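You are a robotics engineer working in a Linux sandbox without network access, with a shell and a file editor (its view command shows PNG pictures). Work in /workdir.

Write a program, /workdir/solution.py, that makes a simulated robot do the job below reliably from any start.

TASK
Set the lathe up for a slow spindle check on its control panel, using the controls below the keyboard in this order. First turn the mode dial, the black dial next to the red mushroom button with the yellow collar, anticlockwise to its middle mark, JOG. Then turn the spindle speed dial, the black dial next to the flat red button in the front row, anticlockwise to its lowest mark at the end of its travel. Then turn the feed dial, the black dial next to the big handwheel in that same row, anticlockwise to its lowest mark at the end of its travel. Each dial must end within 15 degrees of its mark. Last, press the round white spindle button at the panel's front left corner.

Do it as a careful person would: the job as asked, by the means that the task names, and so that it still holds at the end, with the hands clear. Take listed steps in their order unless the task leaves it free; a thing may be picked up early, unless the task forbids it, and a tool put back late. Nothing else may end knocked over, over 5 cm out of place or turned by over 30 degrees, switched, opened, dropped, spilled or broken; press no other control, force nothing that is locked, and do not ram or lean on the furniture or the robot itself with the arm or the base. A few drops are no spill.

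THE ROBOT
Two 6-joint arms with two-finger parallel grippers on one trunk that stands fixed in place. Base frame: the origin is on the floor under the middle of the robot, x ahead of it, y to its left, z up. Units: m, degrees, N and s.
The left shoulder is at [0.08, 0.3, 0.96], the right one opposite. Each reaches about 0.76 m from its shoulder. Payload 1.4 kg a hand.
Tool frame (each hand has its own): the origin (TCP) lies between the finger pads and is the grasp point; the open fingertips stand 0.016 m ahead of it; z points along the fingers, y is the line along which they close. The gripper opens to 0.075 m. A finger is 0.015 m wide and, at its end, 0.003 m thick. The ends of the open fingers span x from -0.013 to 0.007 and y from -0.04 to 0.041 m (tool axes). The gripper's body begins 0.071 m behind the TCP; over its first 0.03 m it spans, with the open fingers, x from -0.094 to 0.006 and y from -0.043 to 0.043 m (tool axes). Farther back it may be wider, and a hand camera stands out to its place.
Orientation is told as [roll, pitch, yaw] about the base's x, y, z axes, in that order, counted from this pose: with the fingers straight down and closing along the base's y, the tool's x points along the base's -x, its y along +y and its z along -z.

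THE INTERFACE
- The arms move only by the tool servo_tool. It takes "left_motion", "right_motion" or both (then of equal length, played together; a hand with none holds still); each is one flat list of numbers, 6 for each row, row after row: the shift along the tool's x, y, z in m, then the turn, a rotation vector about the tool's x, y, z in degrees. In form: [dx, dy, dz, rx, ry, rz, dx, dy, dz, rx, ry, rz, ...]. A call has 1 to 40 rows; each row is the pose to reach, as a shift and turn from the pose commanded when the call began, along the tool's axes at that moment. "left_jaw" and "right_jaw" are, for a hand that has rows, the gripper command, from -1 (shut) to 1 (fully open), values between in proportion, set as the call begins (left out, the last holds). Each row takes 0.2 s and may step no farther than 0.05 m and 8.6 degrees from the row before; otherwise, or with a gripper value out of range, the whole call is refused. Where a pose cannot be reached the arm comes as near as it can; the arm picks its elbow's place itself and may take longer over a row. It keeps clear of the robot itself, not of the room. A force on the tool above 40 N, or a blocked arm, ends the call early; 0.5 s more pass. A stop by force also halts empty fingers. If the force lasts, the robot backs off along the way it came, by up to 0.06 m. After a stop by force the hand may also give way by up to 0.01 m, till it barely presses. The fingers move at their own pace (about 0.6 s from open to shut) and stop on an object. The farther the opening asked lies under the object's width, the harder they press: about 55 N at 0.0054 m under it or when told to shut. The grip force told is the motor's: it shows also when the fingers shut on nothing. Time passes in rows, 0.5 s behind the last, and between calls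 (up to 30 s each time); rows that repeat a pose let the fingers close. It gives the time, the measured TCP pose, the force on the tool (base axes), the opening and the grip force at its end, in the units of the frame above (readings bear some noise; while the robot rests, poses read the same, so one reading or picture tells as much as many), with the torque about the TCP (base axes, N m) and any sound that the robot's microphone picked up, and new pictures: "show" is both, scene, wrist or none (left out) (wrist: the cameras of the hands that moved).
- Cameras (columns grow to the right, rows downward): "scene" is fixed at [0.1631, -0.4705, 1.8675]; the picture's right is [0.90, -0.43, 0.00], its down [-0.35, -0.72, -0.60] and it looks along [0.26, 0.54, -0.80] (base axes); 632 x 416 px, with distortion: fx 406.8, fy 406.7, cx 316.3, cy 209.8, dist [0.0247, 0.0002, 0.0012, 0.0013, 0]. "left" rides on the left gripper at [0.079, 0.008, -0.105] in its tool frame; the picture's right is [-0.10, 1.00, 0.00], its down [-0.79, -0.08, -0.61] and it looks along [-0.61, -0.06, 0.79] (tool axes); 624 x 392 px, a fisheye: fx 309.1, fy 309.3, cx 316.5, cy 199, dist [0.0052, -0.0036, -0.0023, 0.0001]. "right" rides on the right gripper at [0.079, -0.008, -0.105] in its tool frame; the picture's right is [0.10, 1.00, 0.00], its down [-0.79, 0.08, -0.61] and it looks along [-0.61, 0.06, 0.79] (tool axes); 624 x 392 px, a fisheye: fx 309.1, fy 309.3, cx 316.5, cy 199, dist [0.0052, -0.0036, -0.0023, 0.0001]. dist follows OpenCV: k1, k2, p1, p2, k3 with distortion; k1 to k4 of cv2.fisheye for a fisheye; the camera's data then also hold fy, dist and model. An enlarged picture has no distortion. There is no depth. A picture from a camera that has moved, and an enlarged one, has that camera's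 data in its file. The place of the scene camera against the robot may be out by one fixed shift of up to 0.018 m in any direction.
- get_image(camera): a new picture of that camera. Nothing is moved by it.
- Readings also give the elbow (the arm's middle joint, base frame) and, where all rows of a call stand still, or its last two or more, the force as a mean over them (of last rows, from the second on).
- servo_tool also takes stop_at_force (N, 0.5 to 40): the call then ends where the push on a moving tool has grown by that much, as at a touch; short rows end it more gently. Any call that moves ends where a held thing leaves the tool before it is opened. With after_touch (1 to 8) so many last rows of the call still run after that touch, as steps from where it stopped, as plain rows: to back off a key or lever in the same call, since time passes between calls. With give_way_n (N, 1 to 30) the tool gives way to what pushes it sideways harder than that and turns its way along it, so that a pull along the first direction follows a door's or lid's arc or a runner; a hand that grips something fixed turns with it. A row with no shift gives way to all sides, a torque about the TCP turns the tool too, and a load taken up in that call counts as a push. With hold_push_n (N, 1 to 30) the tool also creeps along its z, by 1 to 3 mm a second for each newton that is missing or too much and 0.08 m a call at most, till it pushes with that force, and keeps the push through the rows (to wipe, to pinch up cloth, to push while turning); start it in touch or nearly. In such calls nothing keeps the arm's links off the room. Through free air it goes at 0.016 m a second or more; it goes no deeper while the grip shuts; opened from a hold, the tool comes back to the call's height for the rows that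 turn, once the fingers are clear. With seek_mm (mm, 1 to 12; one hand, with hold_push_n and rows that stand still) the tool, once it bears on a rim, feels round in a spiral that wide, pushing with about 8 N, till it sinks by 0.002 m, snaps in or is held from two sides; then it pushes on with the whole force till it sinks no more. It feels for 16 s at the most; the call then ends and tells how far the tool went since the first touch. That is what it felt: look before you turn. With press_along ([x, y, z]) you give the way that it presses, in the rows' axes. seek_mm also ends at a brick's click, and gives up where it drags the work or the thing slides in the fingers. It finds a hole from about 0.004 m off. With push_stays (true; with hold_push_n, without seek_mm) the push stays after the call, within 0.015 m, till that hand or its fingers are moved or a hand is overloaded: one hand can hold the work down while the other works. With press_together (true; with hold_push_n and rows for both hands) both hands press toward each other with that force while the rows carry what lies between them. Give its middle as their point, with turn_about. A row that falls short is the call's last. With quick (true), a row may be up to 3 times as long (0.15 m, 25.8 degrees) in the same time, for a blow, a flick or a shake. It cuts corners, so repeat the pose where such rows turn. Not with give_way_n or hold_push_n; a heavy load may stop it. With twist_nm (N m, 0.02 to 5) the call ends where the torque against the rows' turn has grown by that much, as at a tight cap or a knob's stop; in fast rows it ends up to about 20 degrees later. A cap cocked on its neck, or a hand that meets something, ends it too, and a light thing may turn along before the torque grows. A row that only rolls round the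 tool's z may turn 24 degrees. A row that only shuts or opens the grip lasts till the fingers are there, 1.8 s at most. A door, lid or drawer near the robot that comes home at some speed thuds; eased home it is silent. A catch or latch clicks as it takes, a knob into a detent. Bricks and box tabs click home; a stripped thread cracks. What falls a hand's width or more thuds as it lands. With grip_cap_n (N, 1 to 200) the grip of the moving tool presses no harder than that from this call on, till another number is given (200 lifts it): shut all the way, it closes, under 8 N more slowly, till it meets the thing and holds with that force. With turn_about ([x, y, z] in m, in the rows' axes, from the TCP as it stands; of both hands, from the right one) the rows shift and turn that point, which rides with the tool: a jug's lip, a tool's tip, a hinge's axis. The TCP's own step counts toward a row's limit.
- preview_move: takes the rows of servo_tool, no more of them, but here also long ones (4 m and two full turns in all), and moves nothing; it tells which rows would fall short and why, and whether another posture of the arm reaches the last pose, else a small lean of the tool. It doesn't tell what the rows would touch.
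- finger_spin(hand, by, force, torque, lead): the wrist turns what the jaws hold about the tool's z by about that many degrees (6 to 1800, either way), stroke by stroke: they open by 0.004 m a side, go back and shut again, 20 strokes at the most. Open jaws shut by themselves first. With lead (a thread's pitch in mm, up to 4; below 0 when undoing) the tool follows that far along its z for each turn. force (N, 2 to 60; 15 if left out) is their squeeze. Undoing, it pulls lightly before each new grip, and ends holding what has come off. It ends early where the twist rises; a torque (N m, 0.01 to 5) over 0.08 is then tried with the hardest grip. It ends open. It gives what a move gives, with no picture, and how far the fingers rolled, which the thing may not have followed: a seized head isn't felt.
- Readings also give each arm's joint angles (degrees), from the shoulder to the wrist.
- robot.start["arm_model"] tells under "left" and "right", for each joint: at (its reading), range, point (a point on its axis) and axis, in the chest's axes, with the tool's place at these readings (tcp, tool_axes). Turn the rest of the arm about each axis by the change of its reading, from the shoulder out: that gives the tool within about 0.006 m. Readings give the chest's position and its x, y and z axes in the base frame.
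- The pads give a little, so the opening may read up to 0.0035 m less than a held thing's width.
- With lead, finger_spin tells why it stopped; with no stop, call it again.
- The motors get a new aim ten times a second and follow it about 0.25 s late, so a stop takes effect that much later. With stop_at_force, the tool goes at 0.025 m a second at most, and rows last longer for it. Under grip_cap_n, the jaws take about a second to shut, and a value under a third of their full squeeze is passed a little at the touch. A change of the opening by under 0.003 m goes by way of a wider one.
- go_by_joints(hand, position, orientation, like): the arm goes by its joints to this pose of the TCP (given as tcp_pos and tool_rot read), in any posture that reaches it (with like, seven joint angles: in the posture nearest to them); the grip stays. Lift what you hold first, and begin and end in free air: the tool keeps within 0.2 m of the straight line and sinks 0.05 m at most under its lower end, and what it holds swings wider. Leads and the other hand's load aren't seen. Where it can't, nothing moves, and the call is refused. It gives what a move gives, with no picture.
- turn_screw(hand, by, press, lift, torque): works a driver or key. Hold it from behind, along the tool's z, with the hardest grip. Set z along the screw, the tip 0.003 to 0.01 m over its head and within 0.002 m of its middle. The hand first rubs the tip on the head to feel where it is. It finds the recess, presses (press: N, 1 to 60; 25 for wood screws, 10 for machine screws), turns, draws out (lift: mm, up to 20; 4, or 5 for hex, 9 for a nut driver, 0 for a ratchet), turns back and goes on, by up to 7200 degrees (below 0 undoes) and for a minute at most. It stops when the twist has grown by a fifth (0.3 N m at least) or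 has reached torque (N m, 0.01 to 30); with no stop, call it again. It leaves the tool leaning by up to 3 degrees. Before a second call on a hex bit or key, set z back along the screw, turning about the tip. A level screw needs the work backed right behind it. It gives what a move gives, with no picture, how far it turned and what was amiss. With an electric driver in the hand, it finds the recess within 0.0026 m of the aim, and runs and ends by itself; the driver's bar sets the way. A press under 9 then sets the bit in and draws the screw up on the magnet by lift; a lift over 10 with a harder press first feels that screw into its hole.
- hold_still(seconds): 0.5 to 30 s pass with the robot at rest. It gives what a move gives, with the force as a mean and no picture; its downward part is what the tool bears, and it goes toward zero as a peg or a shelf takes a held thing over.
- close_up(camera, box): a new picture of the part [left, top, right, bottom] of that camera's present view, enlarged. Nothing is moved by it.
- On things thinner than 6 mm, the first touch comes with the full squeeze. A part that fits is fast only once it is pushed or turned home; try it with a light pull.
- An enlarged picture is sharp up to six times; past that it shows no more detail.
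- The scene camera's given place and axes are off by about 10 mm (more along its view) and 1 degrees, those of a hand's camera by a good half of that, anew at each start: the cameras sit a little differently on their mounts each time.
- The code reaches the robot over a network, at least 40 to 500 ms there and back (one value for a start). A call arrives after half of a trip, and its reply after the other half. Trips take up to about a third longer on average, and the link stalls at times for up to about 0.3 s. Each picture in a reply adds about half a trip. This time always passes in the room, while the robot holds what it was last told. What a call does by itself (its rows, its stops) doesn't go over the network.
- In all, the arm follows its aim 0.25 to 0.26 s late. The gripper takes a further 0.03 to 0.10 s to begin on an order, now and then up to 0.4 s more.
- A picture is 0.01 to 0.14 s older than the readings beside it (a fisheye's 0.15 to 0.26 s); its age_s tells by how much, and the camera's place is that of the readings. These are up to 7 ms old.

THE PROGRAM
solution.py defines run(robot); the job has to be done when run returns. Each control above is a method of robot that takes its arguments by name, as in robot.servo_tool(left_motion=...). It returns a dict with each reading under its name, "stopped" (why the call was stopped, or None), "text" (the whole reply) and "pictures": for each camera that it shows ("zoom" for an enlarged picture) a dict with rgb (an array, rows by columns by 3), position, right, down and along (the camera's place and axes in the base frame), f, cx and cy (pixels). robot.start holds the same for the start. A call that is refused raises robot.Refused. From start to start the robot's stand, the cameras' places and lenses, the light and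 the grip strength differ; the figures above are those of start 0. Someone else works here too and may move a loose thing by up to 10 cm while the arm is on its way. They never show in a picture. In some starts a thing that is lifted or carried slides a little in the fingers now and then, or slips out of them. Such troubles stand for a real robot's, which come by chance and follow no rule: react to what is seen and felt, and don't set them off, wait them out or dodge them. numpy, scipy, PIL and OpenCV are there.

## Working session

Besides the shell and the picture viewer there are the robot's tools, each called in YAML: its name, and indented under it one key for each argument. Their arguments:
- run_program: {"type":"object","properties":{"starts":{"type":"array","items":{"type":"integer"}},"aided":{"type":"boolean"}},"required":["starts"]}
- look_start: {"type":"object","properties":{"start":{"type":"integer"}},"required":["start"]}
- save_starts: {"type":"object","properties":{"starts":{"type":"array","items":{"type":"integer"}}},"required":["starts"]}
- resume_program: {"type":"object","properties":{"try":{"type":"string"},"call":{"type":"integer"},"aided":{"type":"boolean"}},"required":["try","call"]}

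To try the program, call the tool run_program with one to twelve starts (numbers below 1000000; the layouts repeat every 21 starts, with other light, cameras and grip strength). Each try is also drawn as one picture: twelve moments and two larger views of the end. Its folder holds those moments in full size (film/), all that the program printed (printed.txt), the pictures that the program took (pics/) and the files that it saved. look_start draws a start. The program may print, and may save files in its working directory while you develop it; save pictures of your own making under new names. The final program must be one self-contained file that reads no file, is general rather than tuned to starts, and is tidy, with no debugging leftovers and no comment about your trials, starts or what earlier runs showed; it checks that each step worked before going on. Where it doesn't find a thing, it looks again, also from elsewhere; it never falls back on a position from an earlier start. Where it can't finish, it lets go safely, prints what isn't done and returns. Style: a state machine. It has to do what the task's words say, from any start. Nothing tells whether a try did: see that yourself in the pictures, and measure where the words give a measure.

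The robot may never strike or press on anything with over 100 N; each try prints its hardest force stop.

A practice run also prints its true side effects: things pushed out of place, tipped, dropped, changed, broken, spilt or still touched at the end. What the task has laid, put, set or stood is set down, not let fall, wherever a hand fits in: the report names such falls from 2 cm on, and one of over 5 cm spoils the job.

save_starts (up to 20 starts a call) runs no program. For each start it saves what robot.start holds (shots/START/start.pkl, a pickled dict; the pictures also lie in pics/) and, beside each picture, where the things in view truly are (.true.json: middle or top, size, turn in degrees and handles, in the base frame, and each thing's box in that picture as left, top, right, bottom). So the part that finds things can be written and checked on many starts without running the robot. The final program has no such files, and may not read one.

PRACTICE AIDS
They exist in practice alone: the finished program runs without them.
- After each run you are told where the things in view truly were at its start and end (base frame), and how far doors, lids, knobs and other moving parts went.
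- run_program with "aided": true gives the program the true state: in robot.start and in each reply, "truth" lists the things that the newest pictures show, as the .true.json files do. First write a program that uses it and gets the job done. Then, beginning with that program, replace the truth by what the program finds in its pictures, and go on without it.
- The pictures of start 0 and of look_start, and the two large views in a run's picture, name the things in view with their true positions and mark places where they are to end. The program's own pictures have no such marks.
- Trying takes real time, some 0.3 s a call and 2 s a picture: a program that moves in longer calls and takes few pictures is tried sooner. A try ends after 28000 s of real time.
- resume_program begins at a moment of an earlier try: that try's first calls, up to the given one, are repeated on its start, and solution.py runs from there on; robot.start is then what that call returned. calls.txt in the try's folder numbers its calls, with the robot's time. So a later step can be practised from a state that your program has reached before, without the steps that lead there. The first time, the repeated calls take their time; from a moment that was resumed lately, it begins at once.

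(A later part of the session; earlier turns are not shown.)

View /workdir/dev/m0.png

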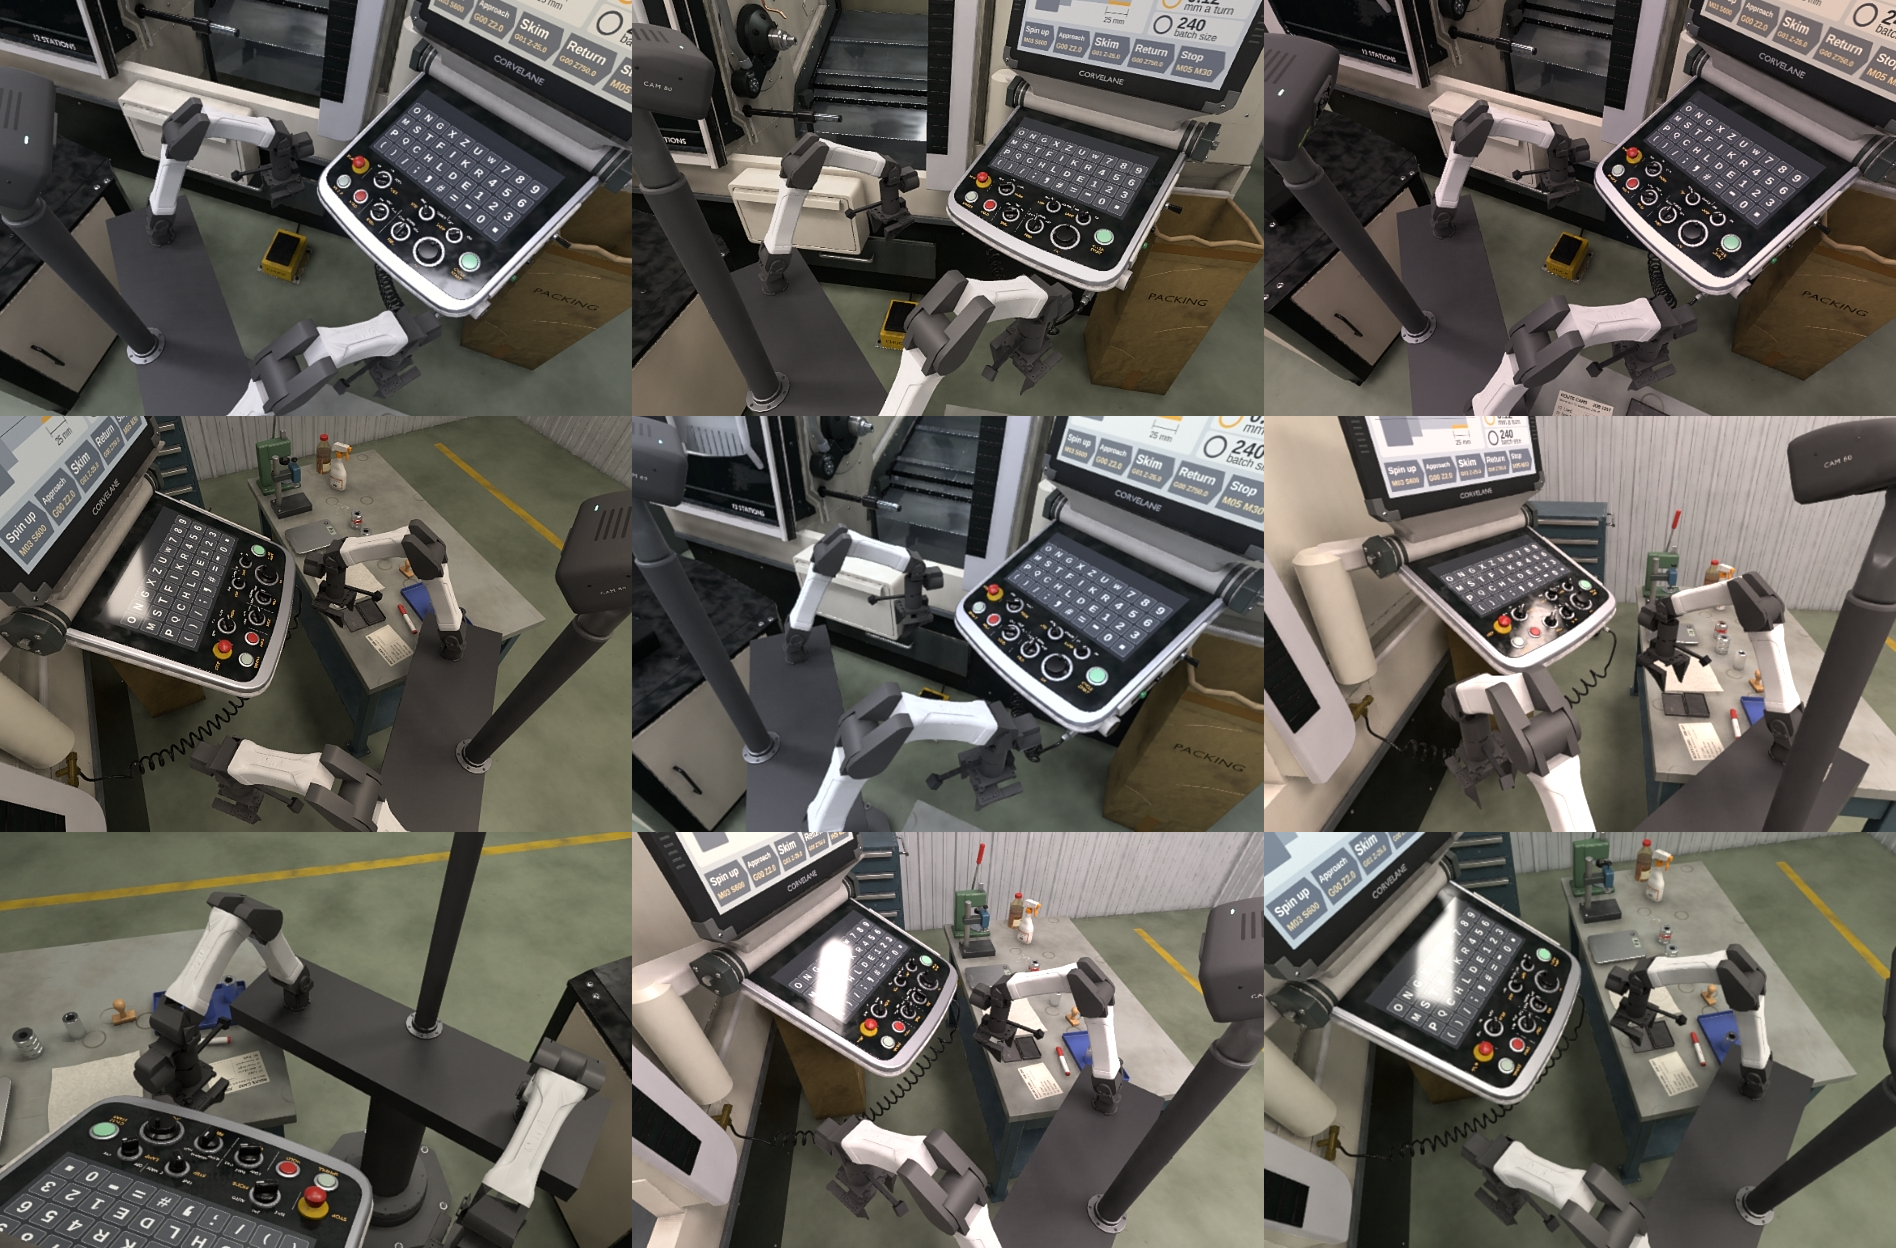

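View /workdir/dev/m1.png

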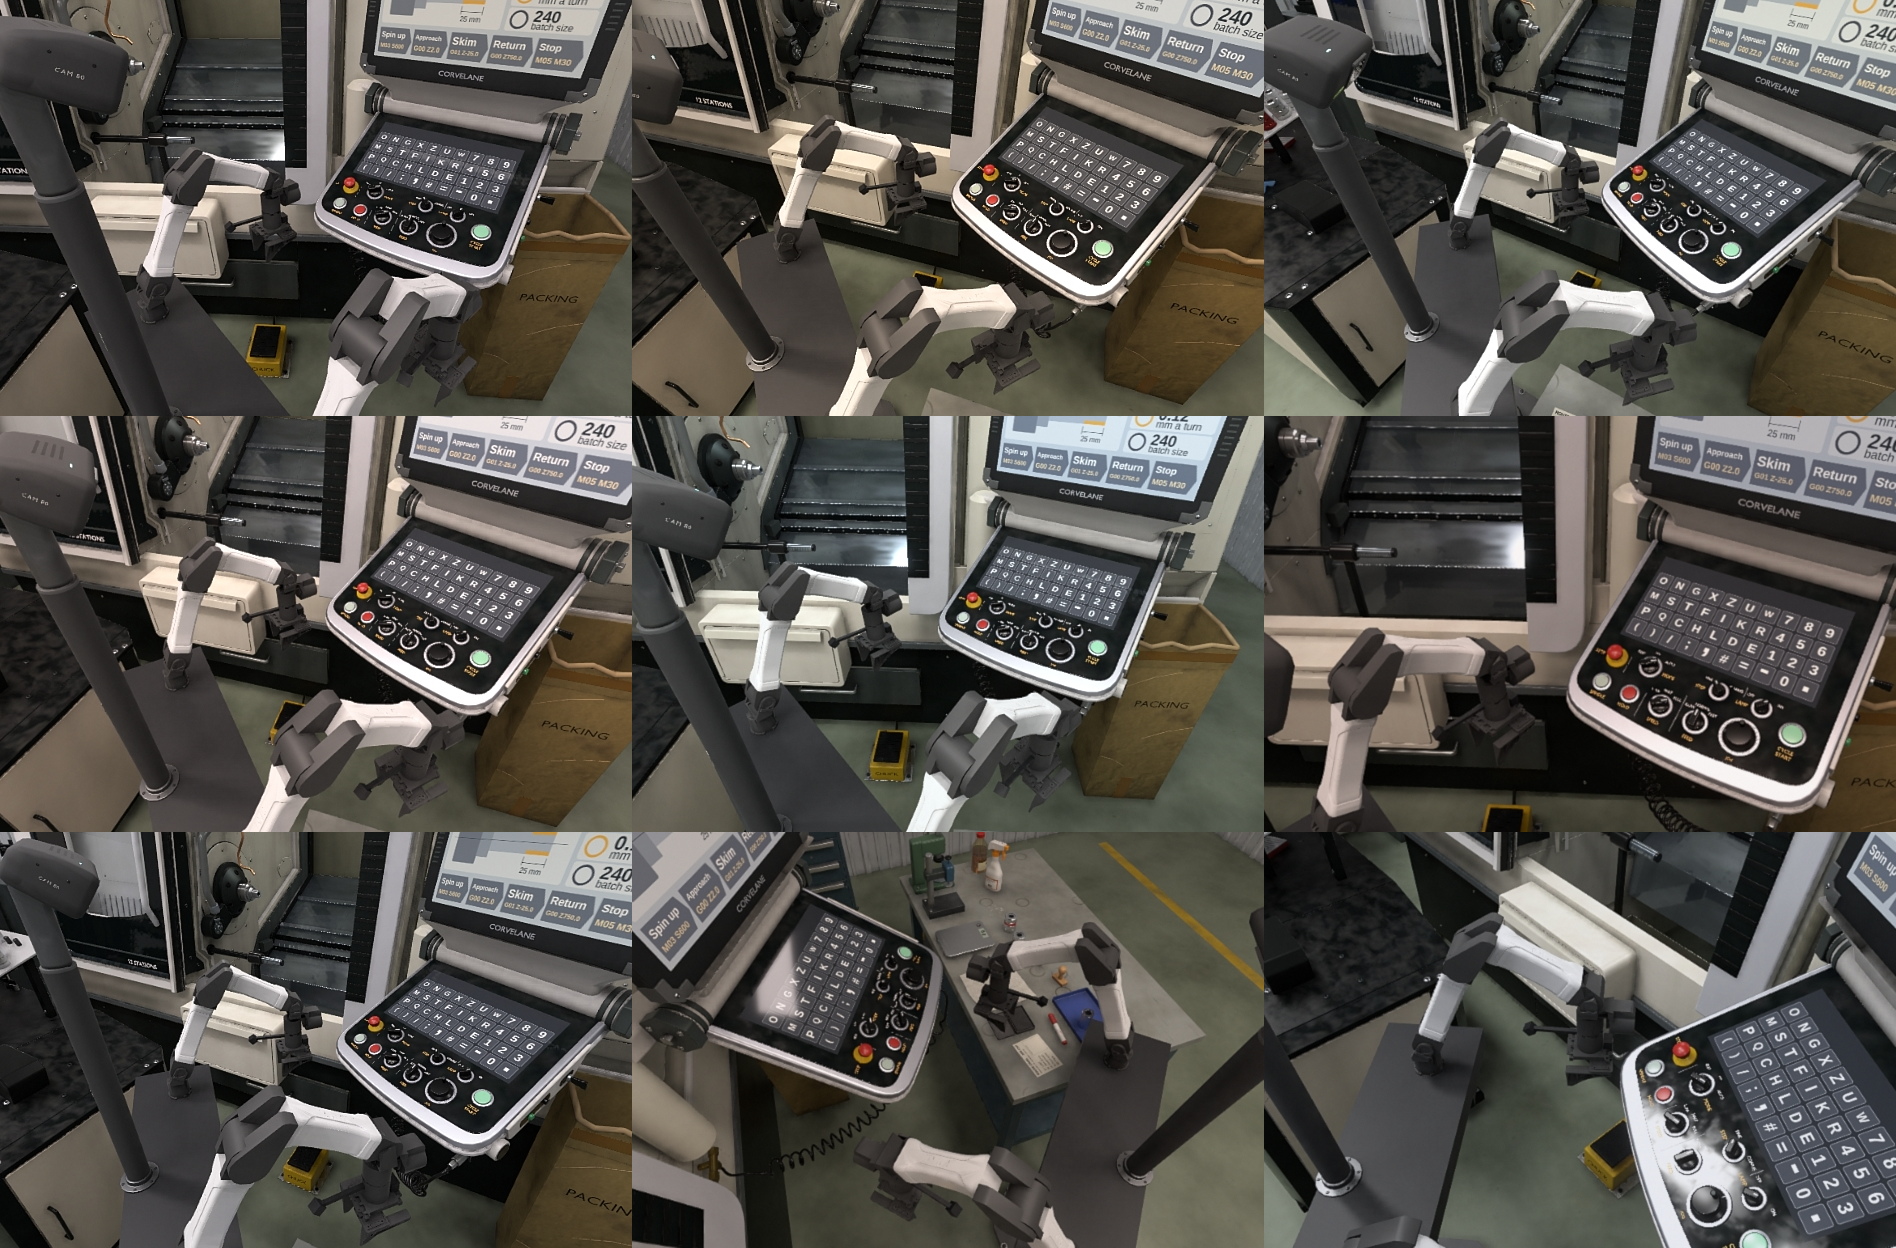

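View /workdir/dev/m2.png

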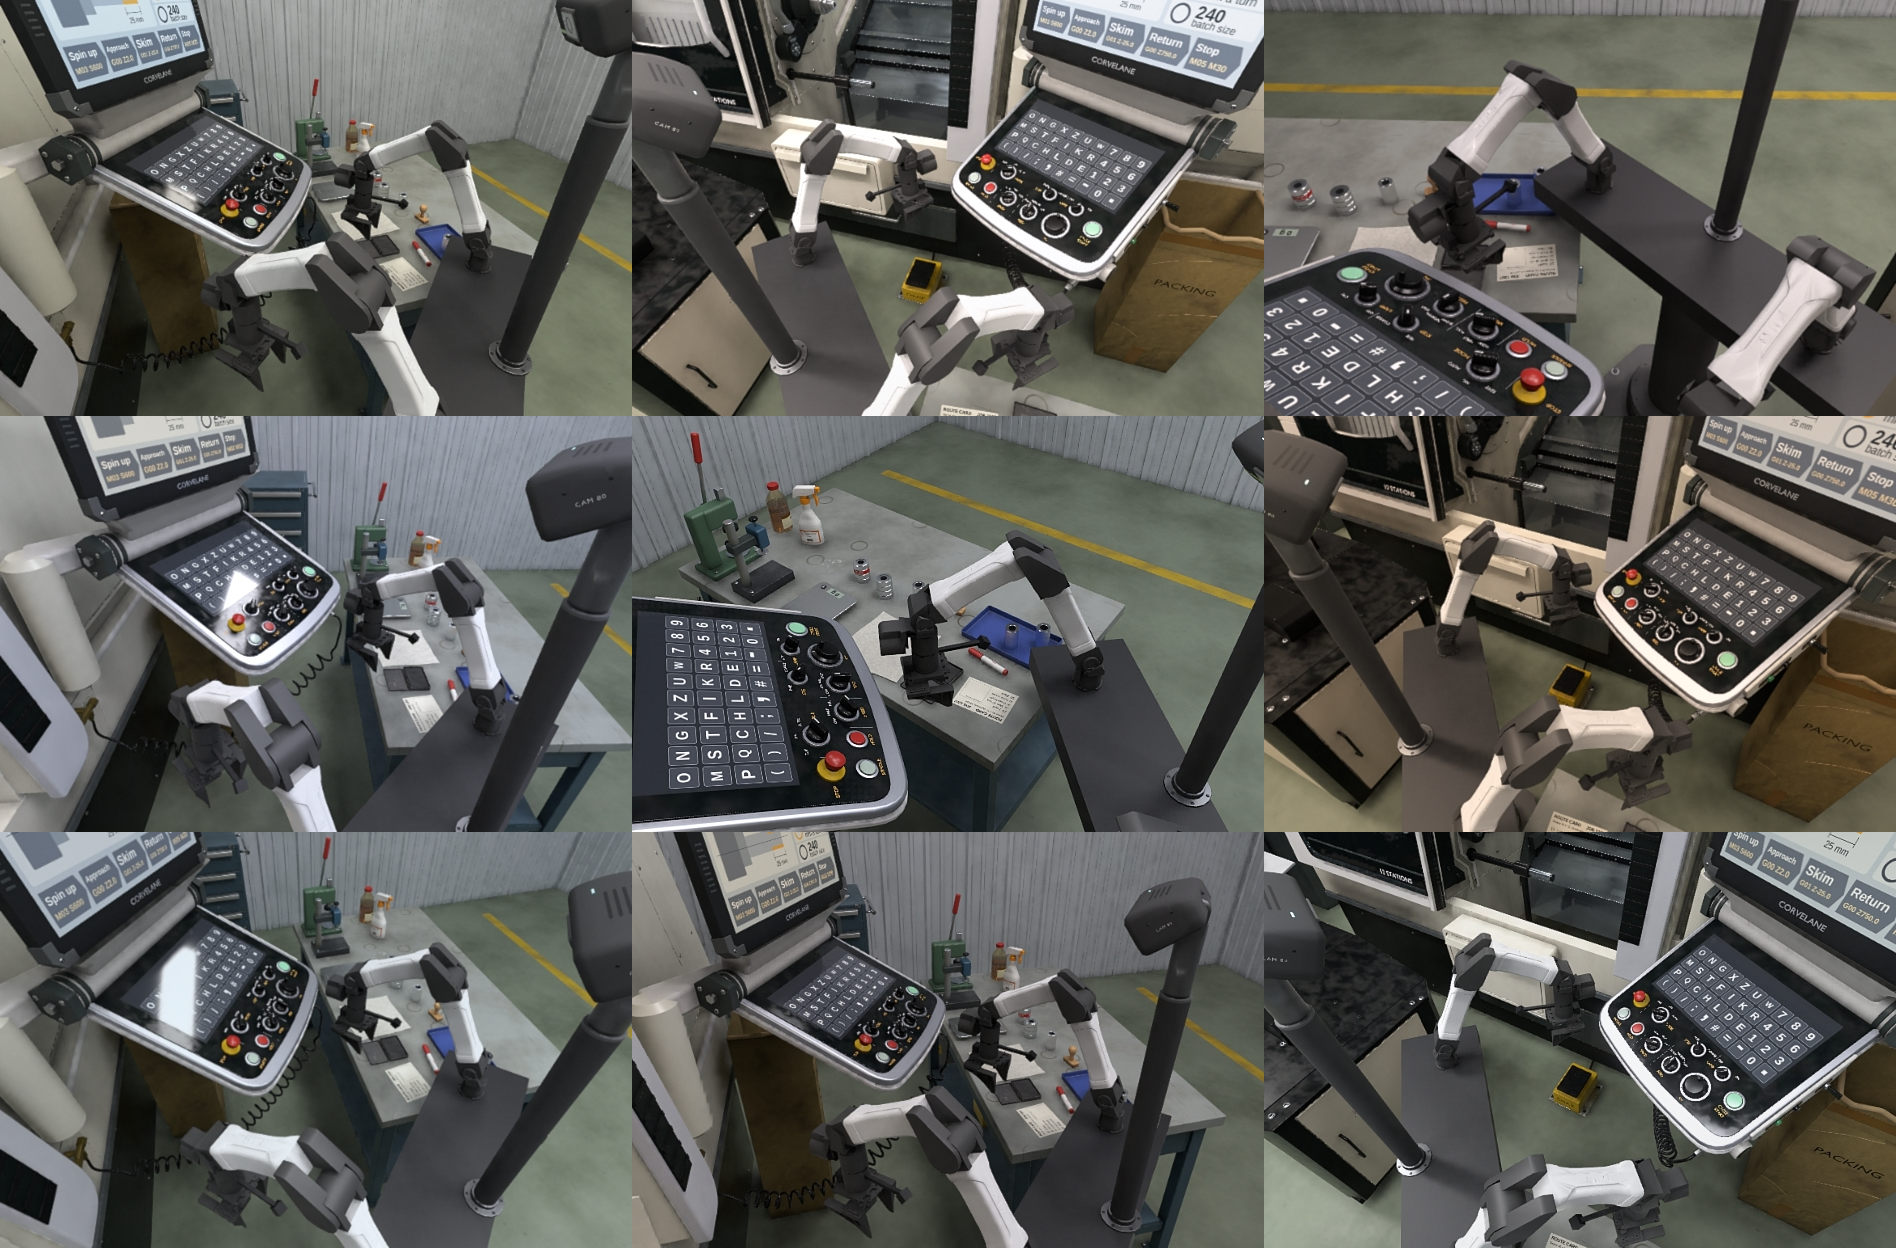

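View /workdir/dev/m3.png

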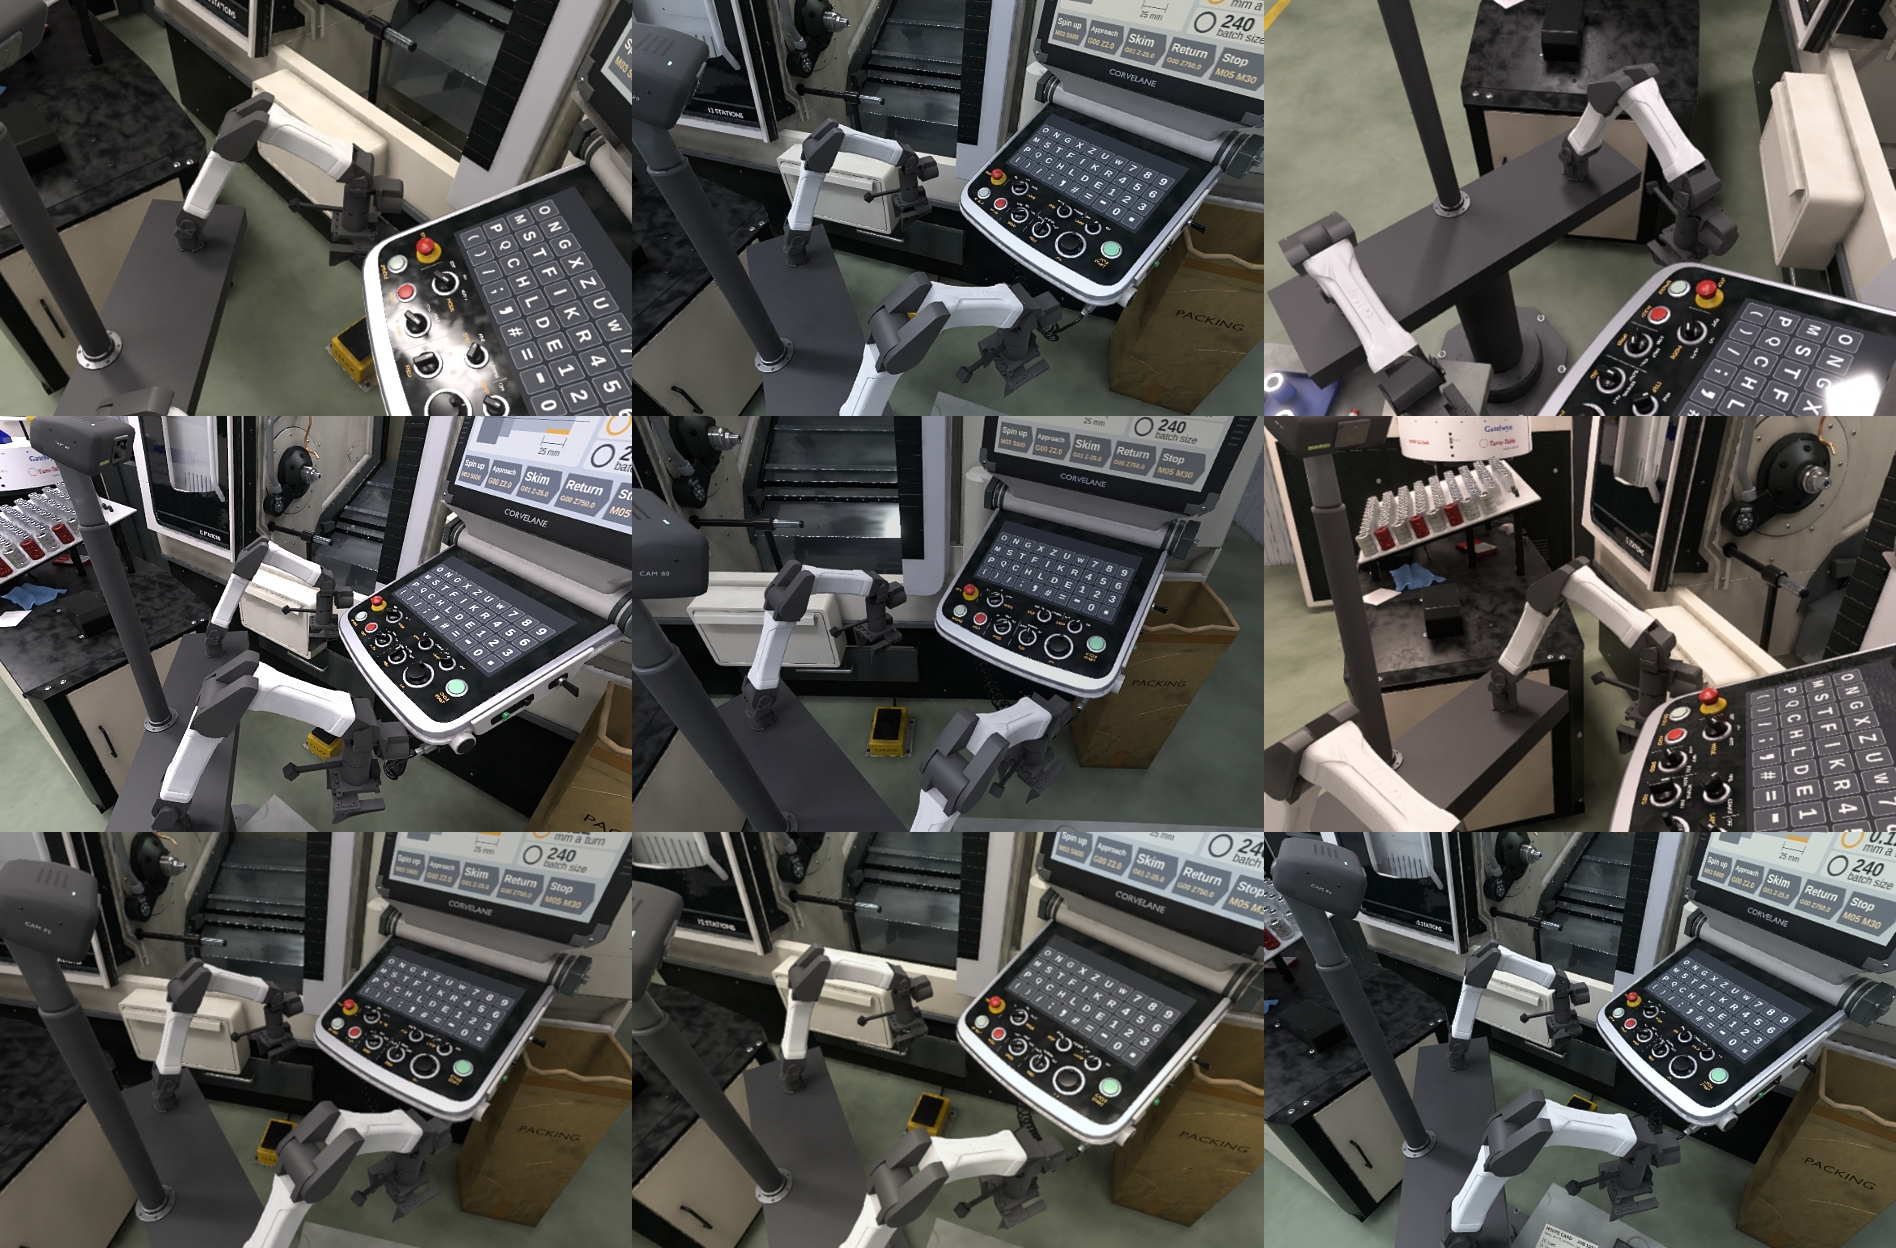

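```bash
cd /workdir; cat > dev/kin.py <<'E'
import numpy as np, pickle, json
from scipy.spatial.transform import Rotation as Rot
from scipy.optimize import least_squares
J=[0,1,3,4,5,6]
def rot(ax,deg):
    return Rot.from_rotvec(np.asarray(ax,float)/np.linalg.norm(ax)*np.radians(deg)).as_matrix()
class Arm:
    def __init__(s,start,side):
        m=start['arm_model'][side]
        s.at=np.array(m['at'])[J]; s.rng=np.array(m['range'])[J]
        s.pt=np.array(m['point'])[J]+np.array(start['chest position']); s.ax=np.array(m['axis'])[J]
        s.ax/=np.linalg.norm(s.ax,axis=1)[:,None]
        s.tcp=np.array(m['tcp'])+np.array(start['chest position'])
        R=np.array(m['tool_axes']).T
        u,_,v=np.linalg.svd(R); s.R=u@v
    def fk(s,q,jac=False):
        R=np.eye(3); t=np.zeros(3); P=[];A=[]
        for i in range(6):
            a=s.ax[i]; th=np.radians(q[i]-s.at[i])
            K=np.array([[0,-a[2],a[1]],[a[2],0,-a[0]],[-a[1],a[0],0]])
            r=np.eye(3)+np.sin(th)*K+(1-np.cos(th))*K@K
            P.append(R@s.pt[i]+t);A.append(R@a)
            t=t+R@(s.pt[i]-r@s.pt[i]); R=R@r
        p=R@s.tcp+t
        if jac:
            P=np.array(P);A=np.array(A)
            return p,R@s.R,np.vstack([np.cross(A,p-P).T,A.T]),P
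        return p,R@s.R
    def ik(s,p,R,q0=None,it=40):
        q=np.array(s.at if q0 is None else q0,float)
        lo=s.rng[:,0].copy(); lo[2]=15
        for k in range(it):
            pp,RR,Jm,_=s.fk(q,True)
            e=np.r_[p-pp,0.2*Rot.from_matrix(R@RR.T).as_rotvec()]
            if np.linalg.norm(e)<1e-5: break
            Jm[3:]*=0.2
            dq=np.degrees(np.linalg.solve(Jm.T@Jm+1e-5*np.eye(6),Jm.T@e))
            dq*=min(1,20/np.abs(dq).max())
            q=np.clip(q+dq,lo,s.rng[:,1])
        return q,np.linalg.norm(e)
def load(s):
    d=pickle.load(open(f'/workdir/shots/{s}/start.pkl','rb'))
    t={x['name']:x for x in json.load(open(f'/workdir/shots/{s}/pics/000_scene.true.json'))['things']}
    return d,t
tilt,yaw=np.radians(25),np.radians(14.3)
N=np.array([-np.sin(tilt)*np.cos(yaw),-np.sin(tilt)*np.sin(yaw),np.cos(tilt)])
U=np.array([np.sin(yaw),-np.cos(yaw),0]); V=np.cross(N,U)
PR=np.c_[U,V,N]
def tool(phi,alpha):
    # phi: blade direction clockwise from up-slope; alpha: lean from the dial axis
    b=np.sin(np.radians(phi))*U+np.cos(np.radians(phi))*V
    z=-N*np.cos(np.radians(alpha))+b*np.sin(np.radians(alpha))
    y=np.cross(N,b)
    return np.c_[np.cross(y,z),y,z]
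E
cat > dev/reach.py <<'E'
from kin import *
d,t=load(0)
o=np.array(t['mode dial']['pivot'])
for n,x in t.items():
    print(n,np.round(PR.T@(np.array(x['centre'])-o)*1000), np.round(PR.T@(np.array(x['handles'][0])-o)*1000) if 'handles' in x else '', np.round(PR.T@(np.array(x['pivot'])-o)*1000) if 'pivot' in x else '')
for s in range(3):
    d,t=load(s)
    for n in ['mode dial','spindle speed dial','feed dial','spindle button']:
        for side in ['left','right']:
            A=Arm(d,side); out=[]
            for phi in [90,60,30,0,-30,-60,-90]:
                best=None
                for al in range(0,80,3):
                    q,e=A.ik(np.array(t[n]['handles'][0]),tool(phi,al),it=30)
                    if e<1e-4 and q[2]>28: best=al;break
                out.append(best)
            print(s,n,side,out)
E
cd dev; python3 reach.py
```

```text
mode dial [-0. -0. 11.] [-0. -0. 19.] [0. 0. 0.]
spindle speed dial [ 52. -63.  12.] [ 52. -63.  18.] [ 51. -63.   1.]
feed dial [120. -65.  11.] [120. -65.  18.] [120. -65.   1.]
spindle button [-70. -65.   4.] [-70. -65.   7.] 
ink pad [ 411. -474. -230.]  
route card [ 293. -573. -193.]  
marker pen [ 411. -626. -158.]  
jog handwheel [196. -57.  10.] [196. -43.  29.] [196. -58.   1.]
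air gun [ 288.  -12. -113.]  
white wiper cloth [ 586. -411. -265.]  
air gun trigger [288.  -2. -90.] [288. -48. -79.] [ 288.   42. -103.]
cycle start button [270. -18.   4.] [270. -18.   7.] 
emergency stop [-68.  -8.  20.] [-68.  -8.  25.] 
feed hold button [-10. -65.   4.] [-10. -64.   7.] 
work lamp switch [210.   5.  12.] [210.   5.  18.] [210.   5.  -0.]
chuck button [348.  22. -35.] [351.  22. -34.] 
0 mode dial left [69, 48, 45, 51, 69, None, None]
0 mode dial right [None, None, 60, 48, 48, 60, None]
0 spindle speed dial left [57, 45, 42, 51, None, None, None]
0 spindle speed dial right [None, 75, 36, 30, 30, 36, None]
0 feed dial left [69, 54, 54, 66, None, None, None]
0 feed dial right [None, 51, 30, 27, 27, 36, None]
0 spindle button left [33, 24, 24, 27, 45, None, None]
0 spindle button right [None, None, 51, 39, 36, 42, None]
1 mode dial left [None, 57, 54, 63, None, None, None]
1 mode dial right [None, None, 60, 48, 51, 66, None]
1 spindle speed dial left [69, 54, 54, 63, None, None, None]
1 spindle speed dial right [None, 69, 36, 33, 33, 45, None]
1 feed dial left [None, 66, 66, None, None, None, None]
1 feed dial right [None, 51, 33, 30, 33, 45, None]
1 spindle button left [45, 33, 33, 36, 63, None, None]
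1 spindle button right [None, None, 51, 39, 39, 45, None]
2 mode dial left [78, 51, 48, 51, 72, None, None]
2 mode dial right [None, None, 78, 57, 57, 75, None]
2 spindle speed dial left [63, 45, 42, 51, 69, None, None]
2 spindle speed dial right [None, None, 48, 39, 39, 48, None]
2 feed dial left [75, 57, 54, 66, None, None, None]
2 feed dial right [None, 72, 39, 33, 36, 48, None]
2 spindle button left [39, 27, 27, 27, 42, None, None]
2 spindle button right [None, None, 66, 48, 48, 57, None]
```

```bash
cd /workdir; cat > solution.py <<'E'
import numpy as np
def run(robot):
    t={x['name']:x for x in robot.start['truth']['things']} if isinstance(robot.start['truth'],dict) else {x['name']:x for x in robot.start['truth']}
    b=np.array([t[n]['box'] for n in ['mode dial','spindle speed dial','feed dial','spindle button','emergency stop','cycle start button'] if 'box' in t[n]])
    print(robot.start['truth'])
    lo=b[:,:2].min(0)-15; hi=b[:,2:].max(0)+15
    r=robot.close_up(camera='scene',box=[int(lo[0]),int(lo[1]),int(hi[0]),int(hi[1])])
    print(r['text'], {k:(v if k!='rgb' else v.shape) for k,v in r['pictures']['zoom'].items()})
    for n in ['mode dial','spindle speed dial','feed dial']:
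        bb=np.array(t[n]['box']); c=(bb[:2]+bb[2:])//2
        r=robot.close_up(camera='scene',box=[int(c[0]-45),int(c[1]-30),int(c[0]+45),int(c[1]+30)])
        print(r['text'], {k:(v if k!='rgb' else v.shape) for k,v in r['pictures']['zoom'].items()})
    r=robot.close_up(camera='left',box=[160,100,470,300])
    print(r['text'], {k:(v if k!='rgb' else v.shape) for k,v in r['pictures']['zoom'].items()})
    r=robot.preview_move(left_motion=[0,0,-0.1,0,0,0,0,0,-0.6,0,0,0])
    print(r)
E
```

```text
(no output)
```

run_program:
  starts: [17]
  aided: true

```text
start 17: the program crashed; ended at 0 s after 0 calls; force stops 0; side effects: none; picture: runs/003_start17/film.png
truly, at the start (base frame, m): mode dial middle [0.63, 0.065, 1.147], turned to 120.0 degrees (shut 0.0, open 120.0); spindle speed dial middle [0.587, 0.001, 1.121], turned to 120.0 degrees (shut 0.0, open 120.0); feed dial middle [0.602, -0.066, 1.12], turned to 60.0 degrees (shut 0.0, open 120.0); spindle button middle [0.559, 0.119, 1.113], slid to -0.0 (shut 0.0, open 0.003); route card middle [0.283, -0.325, 0.72], turned -37.0 degrees; ink pad middle [0.413, -0.414, 0.728], turned -45.0 degrees; marker pen middle [0.251, -0.456, 0.729], turned -51.0 degrees; white wiper cloth middle [0.526, -0.565, 0.723], its own corners [[0.368, -0.58, 0.725], [0.533, -0.721, 0.723], [0.677, -0.554, 0.724], [0.511, -0.413, 0.723]], 100% lying open; jog handwheel middle [0.628, -0.137, 1.122], turned to 0.0 degrees (shut 0.0, open 360.0); work tray middle [0.166, -0.541, 0.731], turned -45.0 degrees; feed hold button middle [0.573, 0.061, 1.113], slid to -0.0 (shut 0.0, open 0.003); emergency stop middle [0.602, 0.128, 1.152], slid to 0.0 (shut 0.0, open 0.007); air gun middle [0.742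, -0.203, 1.03], turned 14.0 degrees; cycle start button middle [0.684, -0.2, 1.133], slid to -0.0 (shut 0.0, open 0.003); air gun trigger middle [0.741, -0.204, 1.055], turned to -0.0 degrees (shut 0.0, open 5.0); work lamp switch middle [0.686, -0.137, 1.15], turned to 90.0 degrees (shut 0.0, open 90.0)
truly, at the end (base frame, m): mode dial middle [0.63, 0.065, 1.147], turned to 120.0 degrees (shut 0.0, open 120.0); spindle speed dial middle [0.587, 0.001, 1.121], turned to 120.0 degrees (shut 0.0, open 120.0); feed dial middle [0.602, -0.066, 1.12], turned to 60.0 degrees (shut 0.0, open 120.0); spindle button middle [0.559, 0.119, 1.113], slid to -0.0 (shut 0.0, open 0.003); route card middle [0.283, -0.325, 0.72], turned -37.0 degrees; ink pad middle [0.413, -0.414, 0.728], turned -45.0 degrees; marker pen middle [0.251, -0.456, 0.729], turned -51.0 degrees; white wiper cloth middle [0.526, -0.565, 0.723], its own corners [[0.368, -0.58, 0.725], [0.533, -0.721, 0.723], [0.677, -0.554, 0.724], [0.511, -0.413, 0.723]], 100% lying open; jog handwheel middle [0.628, -0.137, 1.122], turned to 0.0 degrees (shut 0.0, open 360.0); work tray middle [0.166, -0.541, 0.731], turned -45.0 degrees; feed hold button middle [0.573, 0.061, 1.113], slid to -0.0 (shut 0.0, open 0.003); emergency stop middle [0.602, 0.128, 1.152], slid to 0.0 (shut 0.0, open 0.007); air gun middle [0.742, -0.203, 1.03], turned 14.0 degrees; cycle start button middle [0.684, -0.2, 1.133], slid to -0.0 (shut 0.0, open 0.003); air gun trigger middle [0.741, -0.204, 1.055], turned to -0.0 degrees (shut 0.0, open 5.0); work lamp switch middle [0.686, -0.137, 1.15], turned to 90.0 degrees (shut 0.0, open 90.0)
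truly, parts that move: mode dial turns from 0 (shut) to 120 (open) degrees: 120 at the start, 120 to 120 on the way, 120 at the end; spindle speed dial turns from 0 (shut) to 120 (open) degrees: 120 at the start, 120 to 120 on the way, 120 at the end; feed dial turns from 0 (shut) to 120 (open) degrees: 60 at the start, 60 to 60 on the way, 60 at the end; spindle button slides from 0 (shut) to 3 (open) mm: -0 at the start, -0 to -0 on the way, -0 at the end; jog handwheel turns from 0 (shut) to 360 (open) degrees: 0 at the start, 0 to 0 on the way, 0 at the end; feed hold button slides from 0 (shut) to 3 (open) mm: -0 at the start, -0 to -0 on the way, -0 at the end; emergency stop slides from 0 (shut) to 7 (open) mm: 0 at the start, 0 to 0 on the way, 0 at the end; cycle start button slides from 0 (shut) to 3 (open) mm: -0 at the start, -0 to -0 on the way, -0 at the end
centre': [0.413, -0.414, 0.728], 'size': [0.11, 0.144, 0.016], 'yaw': -45.0, 'tilt': 0, 'foot_top_z': [0.72, 0.736]}, {'name': 'marker pen', 'centre': [0.251, -0.456, 0.729], 'size': [0.135, 0.02, 0.018], 'yaw': -51.0, 'tilt': 0, 'foot_top_z': [0.72, 0.738]}, {'name': 'white wiper cloth', 'centre': [0.526, -0.565, 0.723], 'corners': [[0.677, -0.554, 0.724], [0.511, -0.413, 0.723], [0.368, -0.58, 0.725], [0.533, -0.721, 0.723]], 'top_z': 0.725, 'own_corners': [[0.368, -0.58, 0.725], [0.533, -0.721, 0.723], [0.677, -0.554, 0.724], [0.511, -0.413, 0.723]], 'lies_open': 1.0}, {'name': 'jog handwheel', 'centre': [0.628, -0.137, 1.122], 'handles': [[0.633, -0.136, 1.145]], 'moves': 'turns', 'axis': [0.41, 0.1, -0.91], 'pivot': [0.632, -0.136, 1.113], 'now': 0.0, 'shut_open': [0.0, 360.0]}, {'name': 'work tray', 'centre': [0.166, -0.541, 0.731], 'size': [0.26, 0.15, 0.022], 'yaw': -45.0, 'tilt': 0, 'foot_top_z':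 [0.72, 0.742]}, {'name': 'feed hold button', 'centre': [0.573, 0.061, 1.113], 'handles': [[0.572, 0.061, 1.116]], 'moves': 'slides', 'axis': [0.41, 0.1, -0.91], 'now': -0.0, 'shut_open': [0.0, 0.003]}, {'name': 'emergency stop', 'centre': [0.602, 0.128, 1.152], 'handles': [[0.601, 0.128, 1.156]], 'moves': 'slides', 'axis': [0.41, 0.1, -0.91], 'now': 0.0, 'shut_open': [0.0, 0.007]}, {'name': 'air gun', 'centre': [0.742, -0.203, 1.03], 'size': [0.283, 0.025, 0.027], 'yaw': 14.0, 'tilt': 17, 'foot_top_z': [0.976, 1.084]}, {'name': 'cycle start button', 'centre': [0.684, -0.2, 1.133], 'handles': [[0.682, -0.2, 1.136]], 'moves': 'slides', 'axis': [0.41, 0.1, -0.91], 'now': -0.0, 'shut_open': [0.0, 0.003]}, {'name': 'air gun trigger', 'centre': [0.741, -0.204, 1.055], 'handles': [[0.696, -0.215, 1.045]], 'moves': 'turns', 'axis': [0.25, -0.97, -0.01], 'pivot': [0.784, -0.193, 1.061], 'now': -0.0, 'shut_open': [0.0, 5.0]}, {'name': 'work lamp switch', 'centre': [0.686, -0.137, 1.15], 'handles': [[0.683, -0.138, 1.156]], 'moves': 'turns', 'axis': [0.41, 0.1, -0.91], 'pivot': [0.69, -0.136, 1.139], 'now': 90.0, 'shut_open': [0.0, 90.0]}]
Traceback (most recent call last):
  File "solution.py", line 6, in run
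    lo=b[:,:2].min(0)-15; hi=b[:,2:].max(0)+15
       ~^^^^^^
IndexError: too many indices for array: array is 1-dimensional, but 2 were indexed
```

```bash
cd /workdir; cat > solution.py <<'E'
import numpy as np
def run(robot):
    t={x['name']:x for x in robot.start['truth']}
    P=robot.start['pictures']['scene']
    def pr(p):
        d=np.array(p)-P['position']; z=d@P['along']
        return np.array([P['cx']+P['f']*(d@P['right'])/z,P['cy']+P['f']*(d@P['down'])/z])
    b=np.array([pr(t[n]['centre']) for n in ['mode dial','spindle speed dial','feed dial','spindle button','emergency stop','cycle start button']])
    lo=np.maximum(b.min(0)-30,0); hi=np.minimum(b.max(0)+30,[631,415])
    r=robot.close_up(camera='scene',box=[int(lo[0]),int(lo[1]),int(hi[0]),int(hi[1])])
    print(r['text'], {k:(v if k!='rgb' else v.shape) for k,v in r['pictures']['zoom'].items()})
    for n in ['mode dial','spindle speed dial','feed dial']:
        c=pr(t[n]['centre'])
        r=robot.close_up(camera='scene',box=[int(c[0]-45),int(c[1]-30),int(c[0]+45),int(c[1]+30)])
    print(r['text'], {k:(v if k!='rgb' else v.shape) for k,v in r['pictures']['zoom'].items()})
    r=robot.close_up(camera='left',box=[160,100,470,300])
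    print(r['text'], {k:(v if k!='rgb' else v.shape) for k,v in r['pictures']['zoom'].items()})
    r=robot.preview_move(left_motion=[0,0,-0.1,0,0,0,0,0,-0.6,0,0,0])
    print(r['text'])
E
```

```text
(no output)
```

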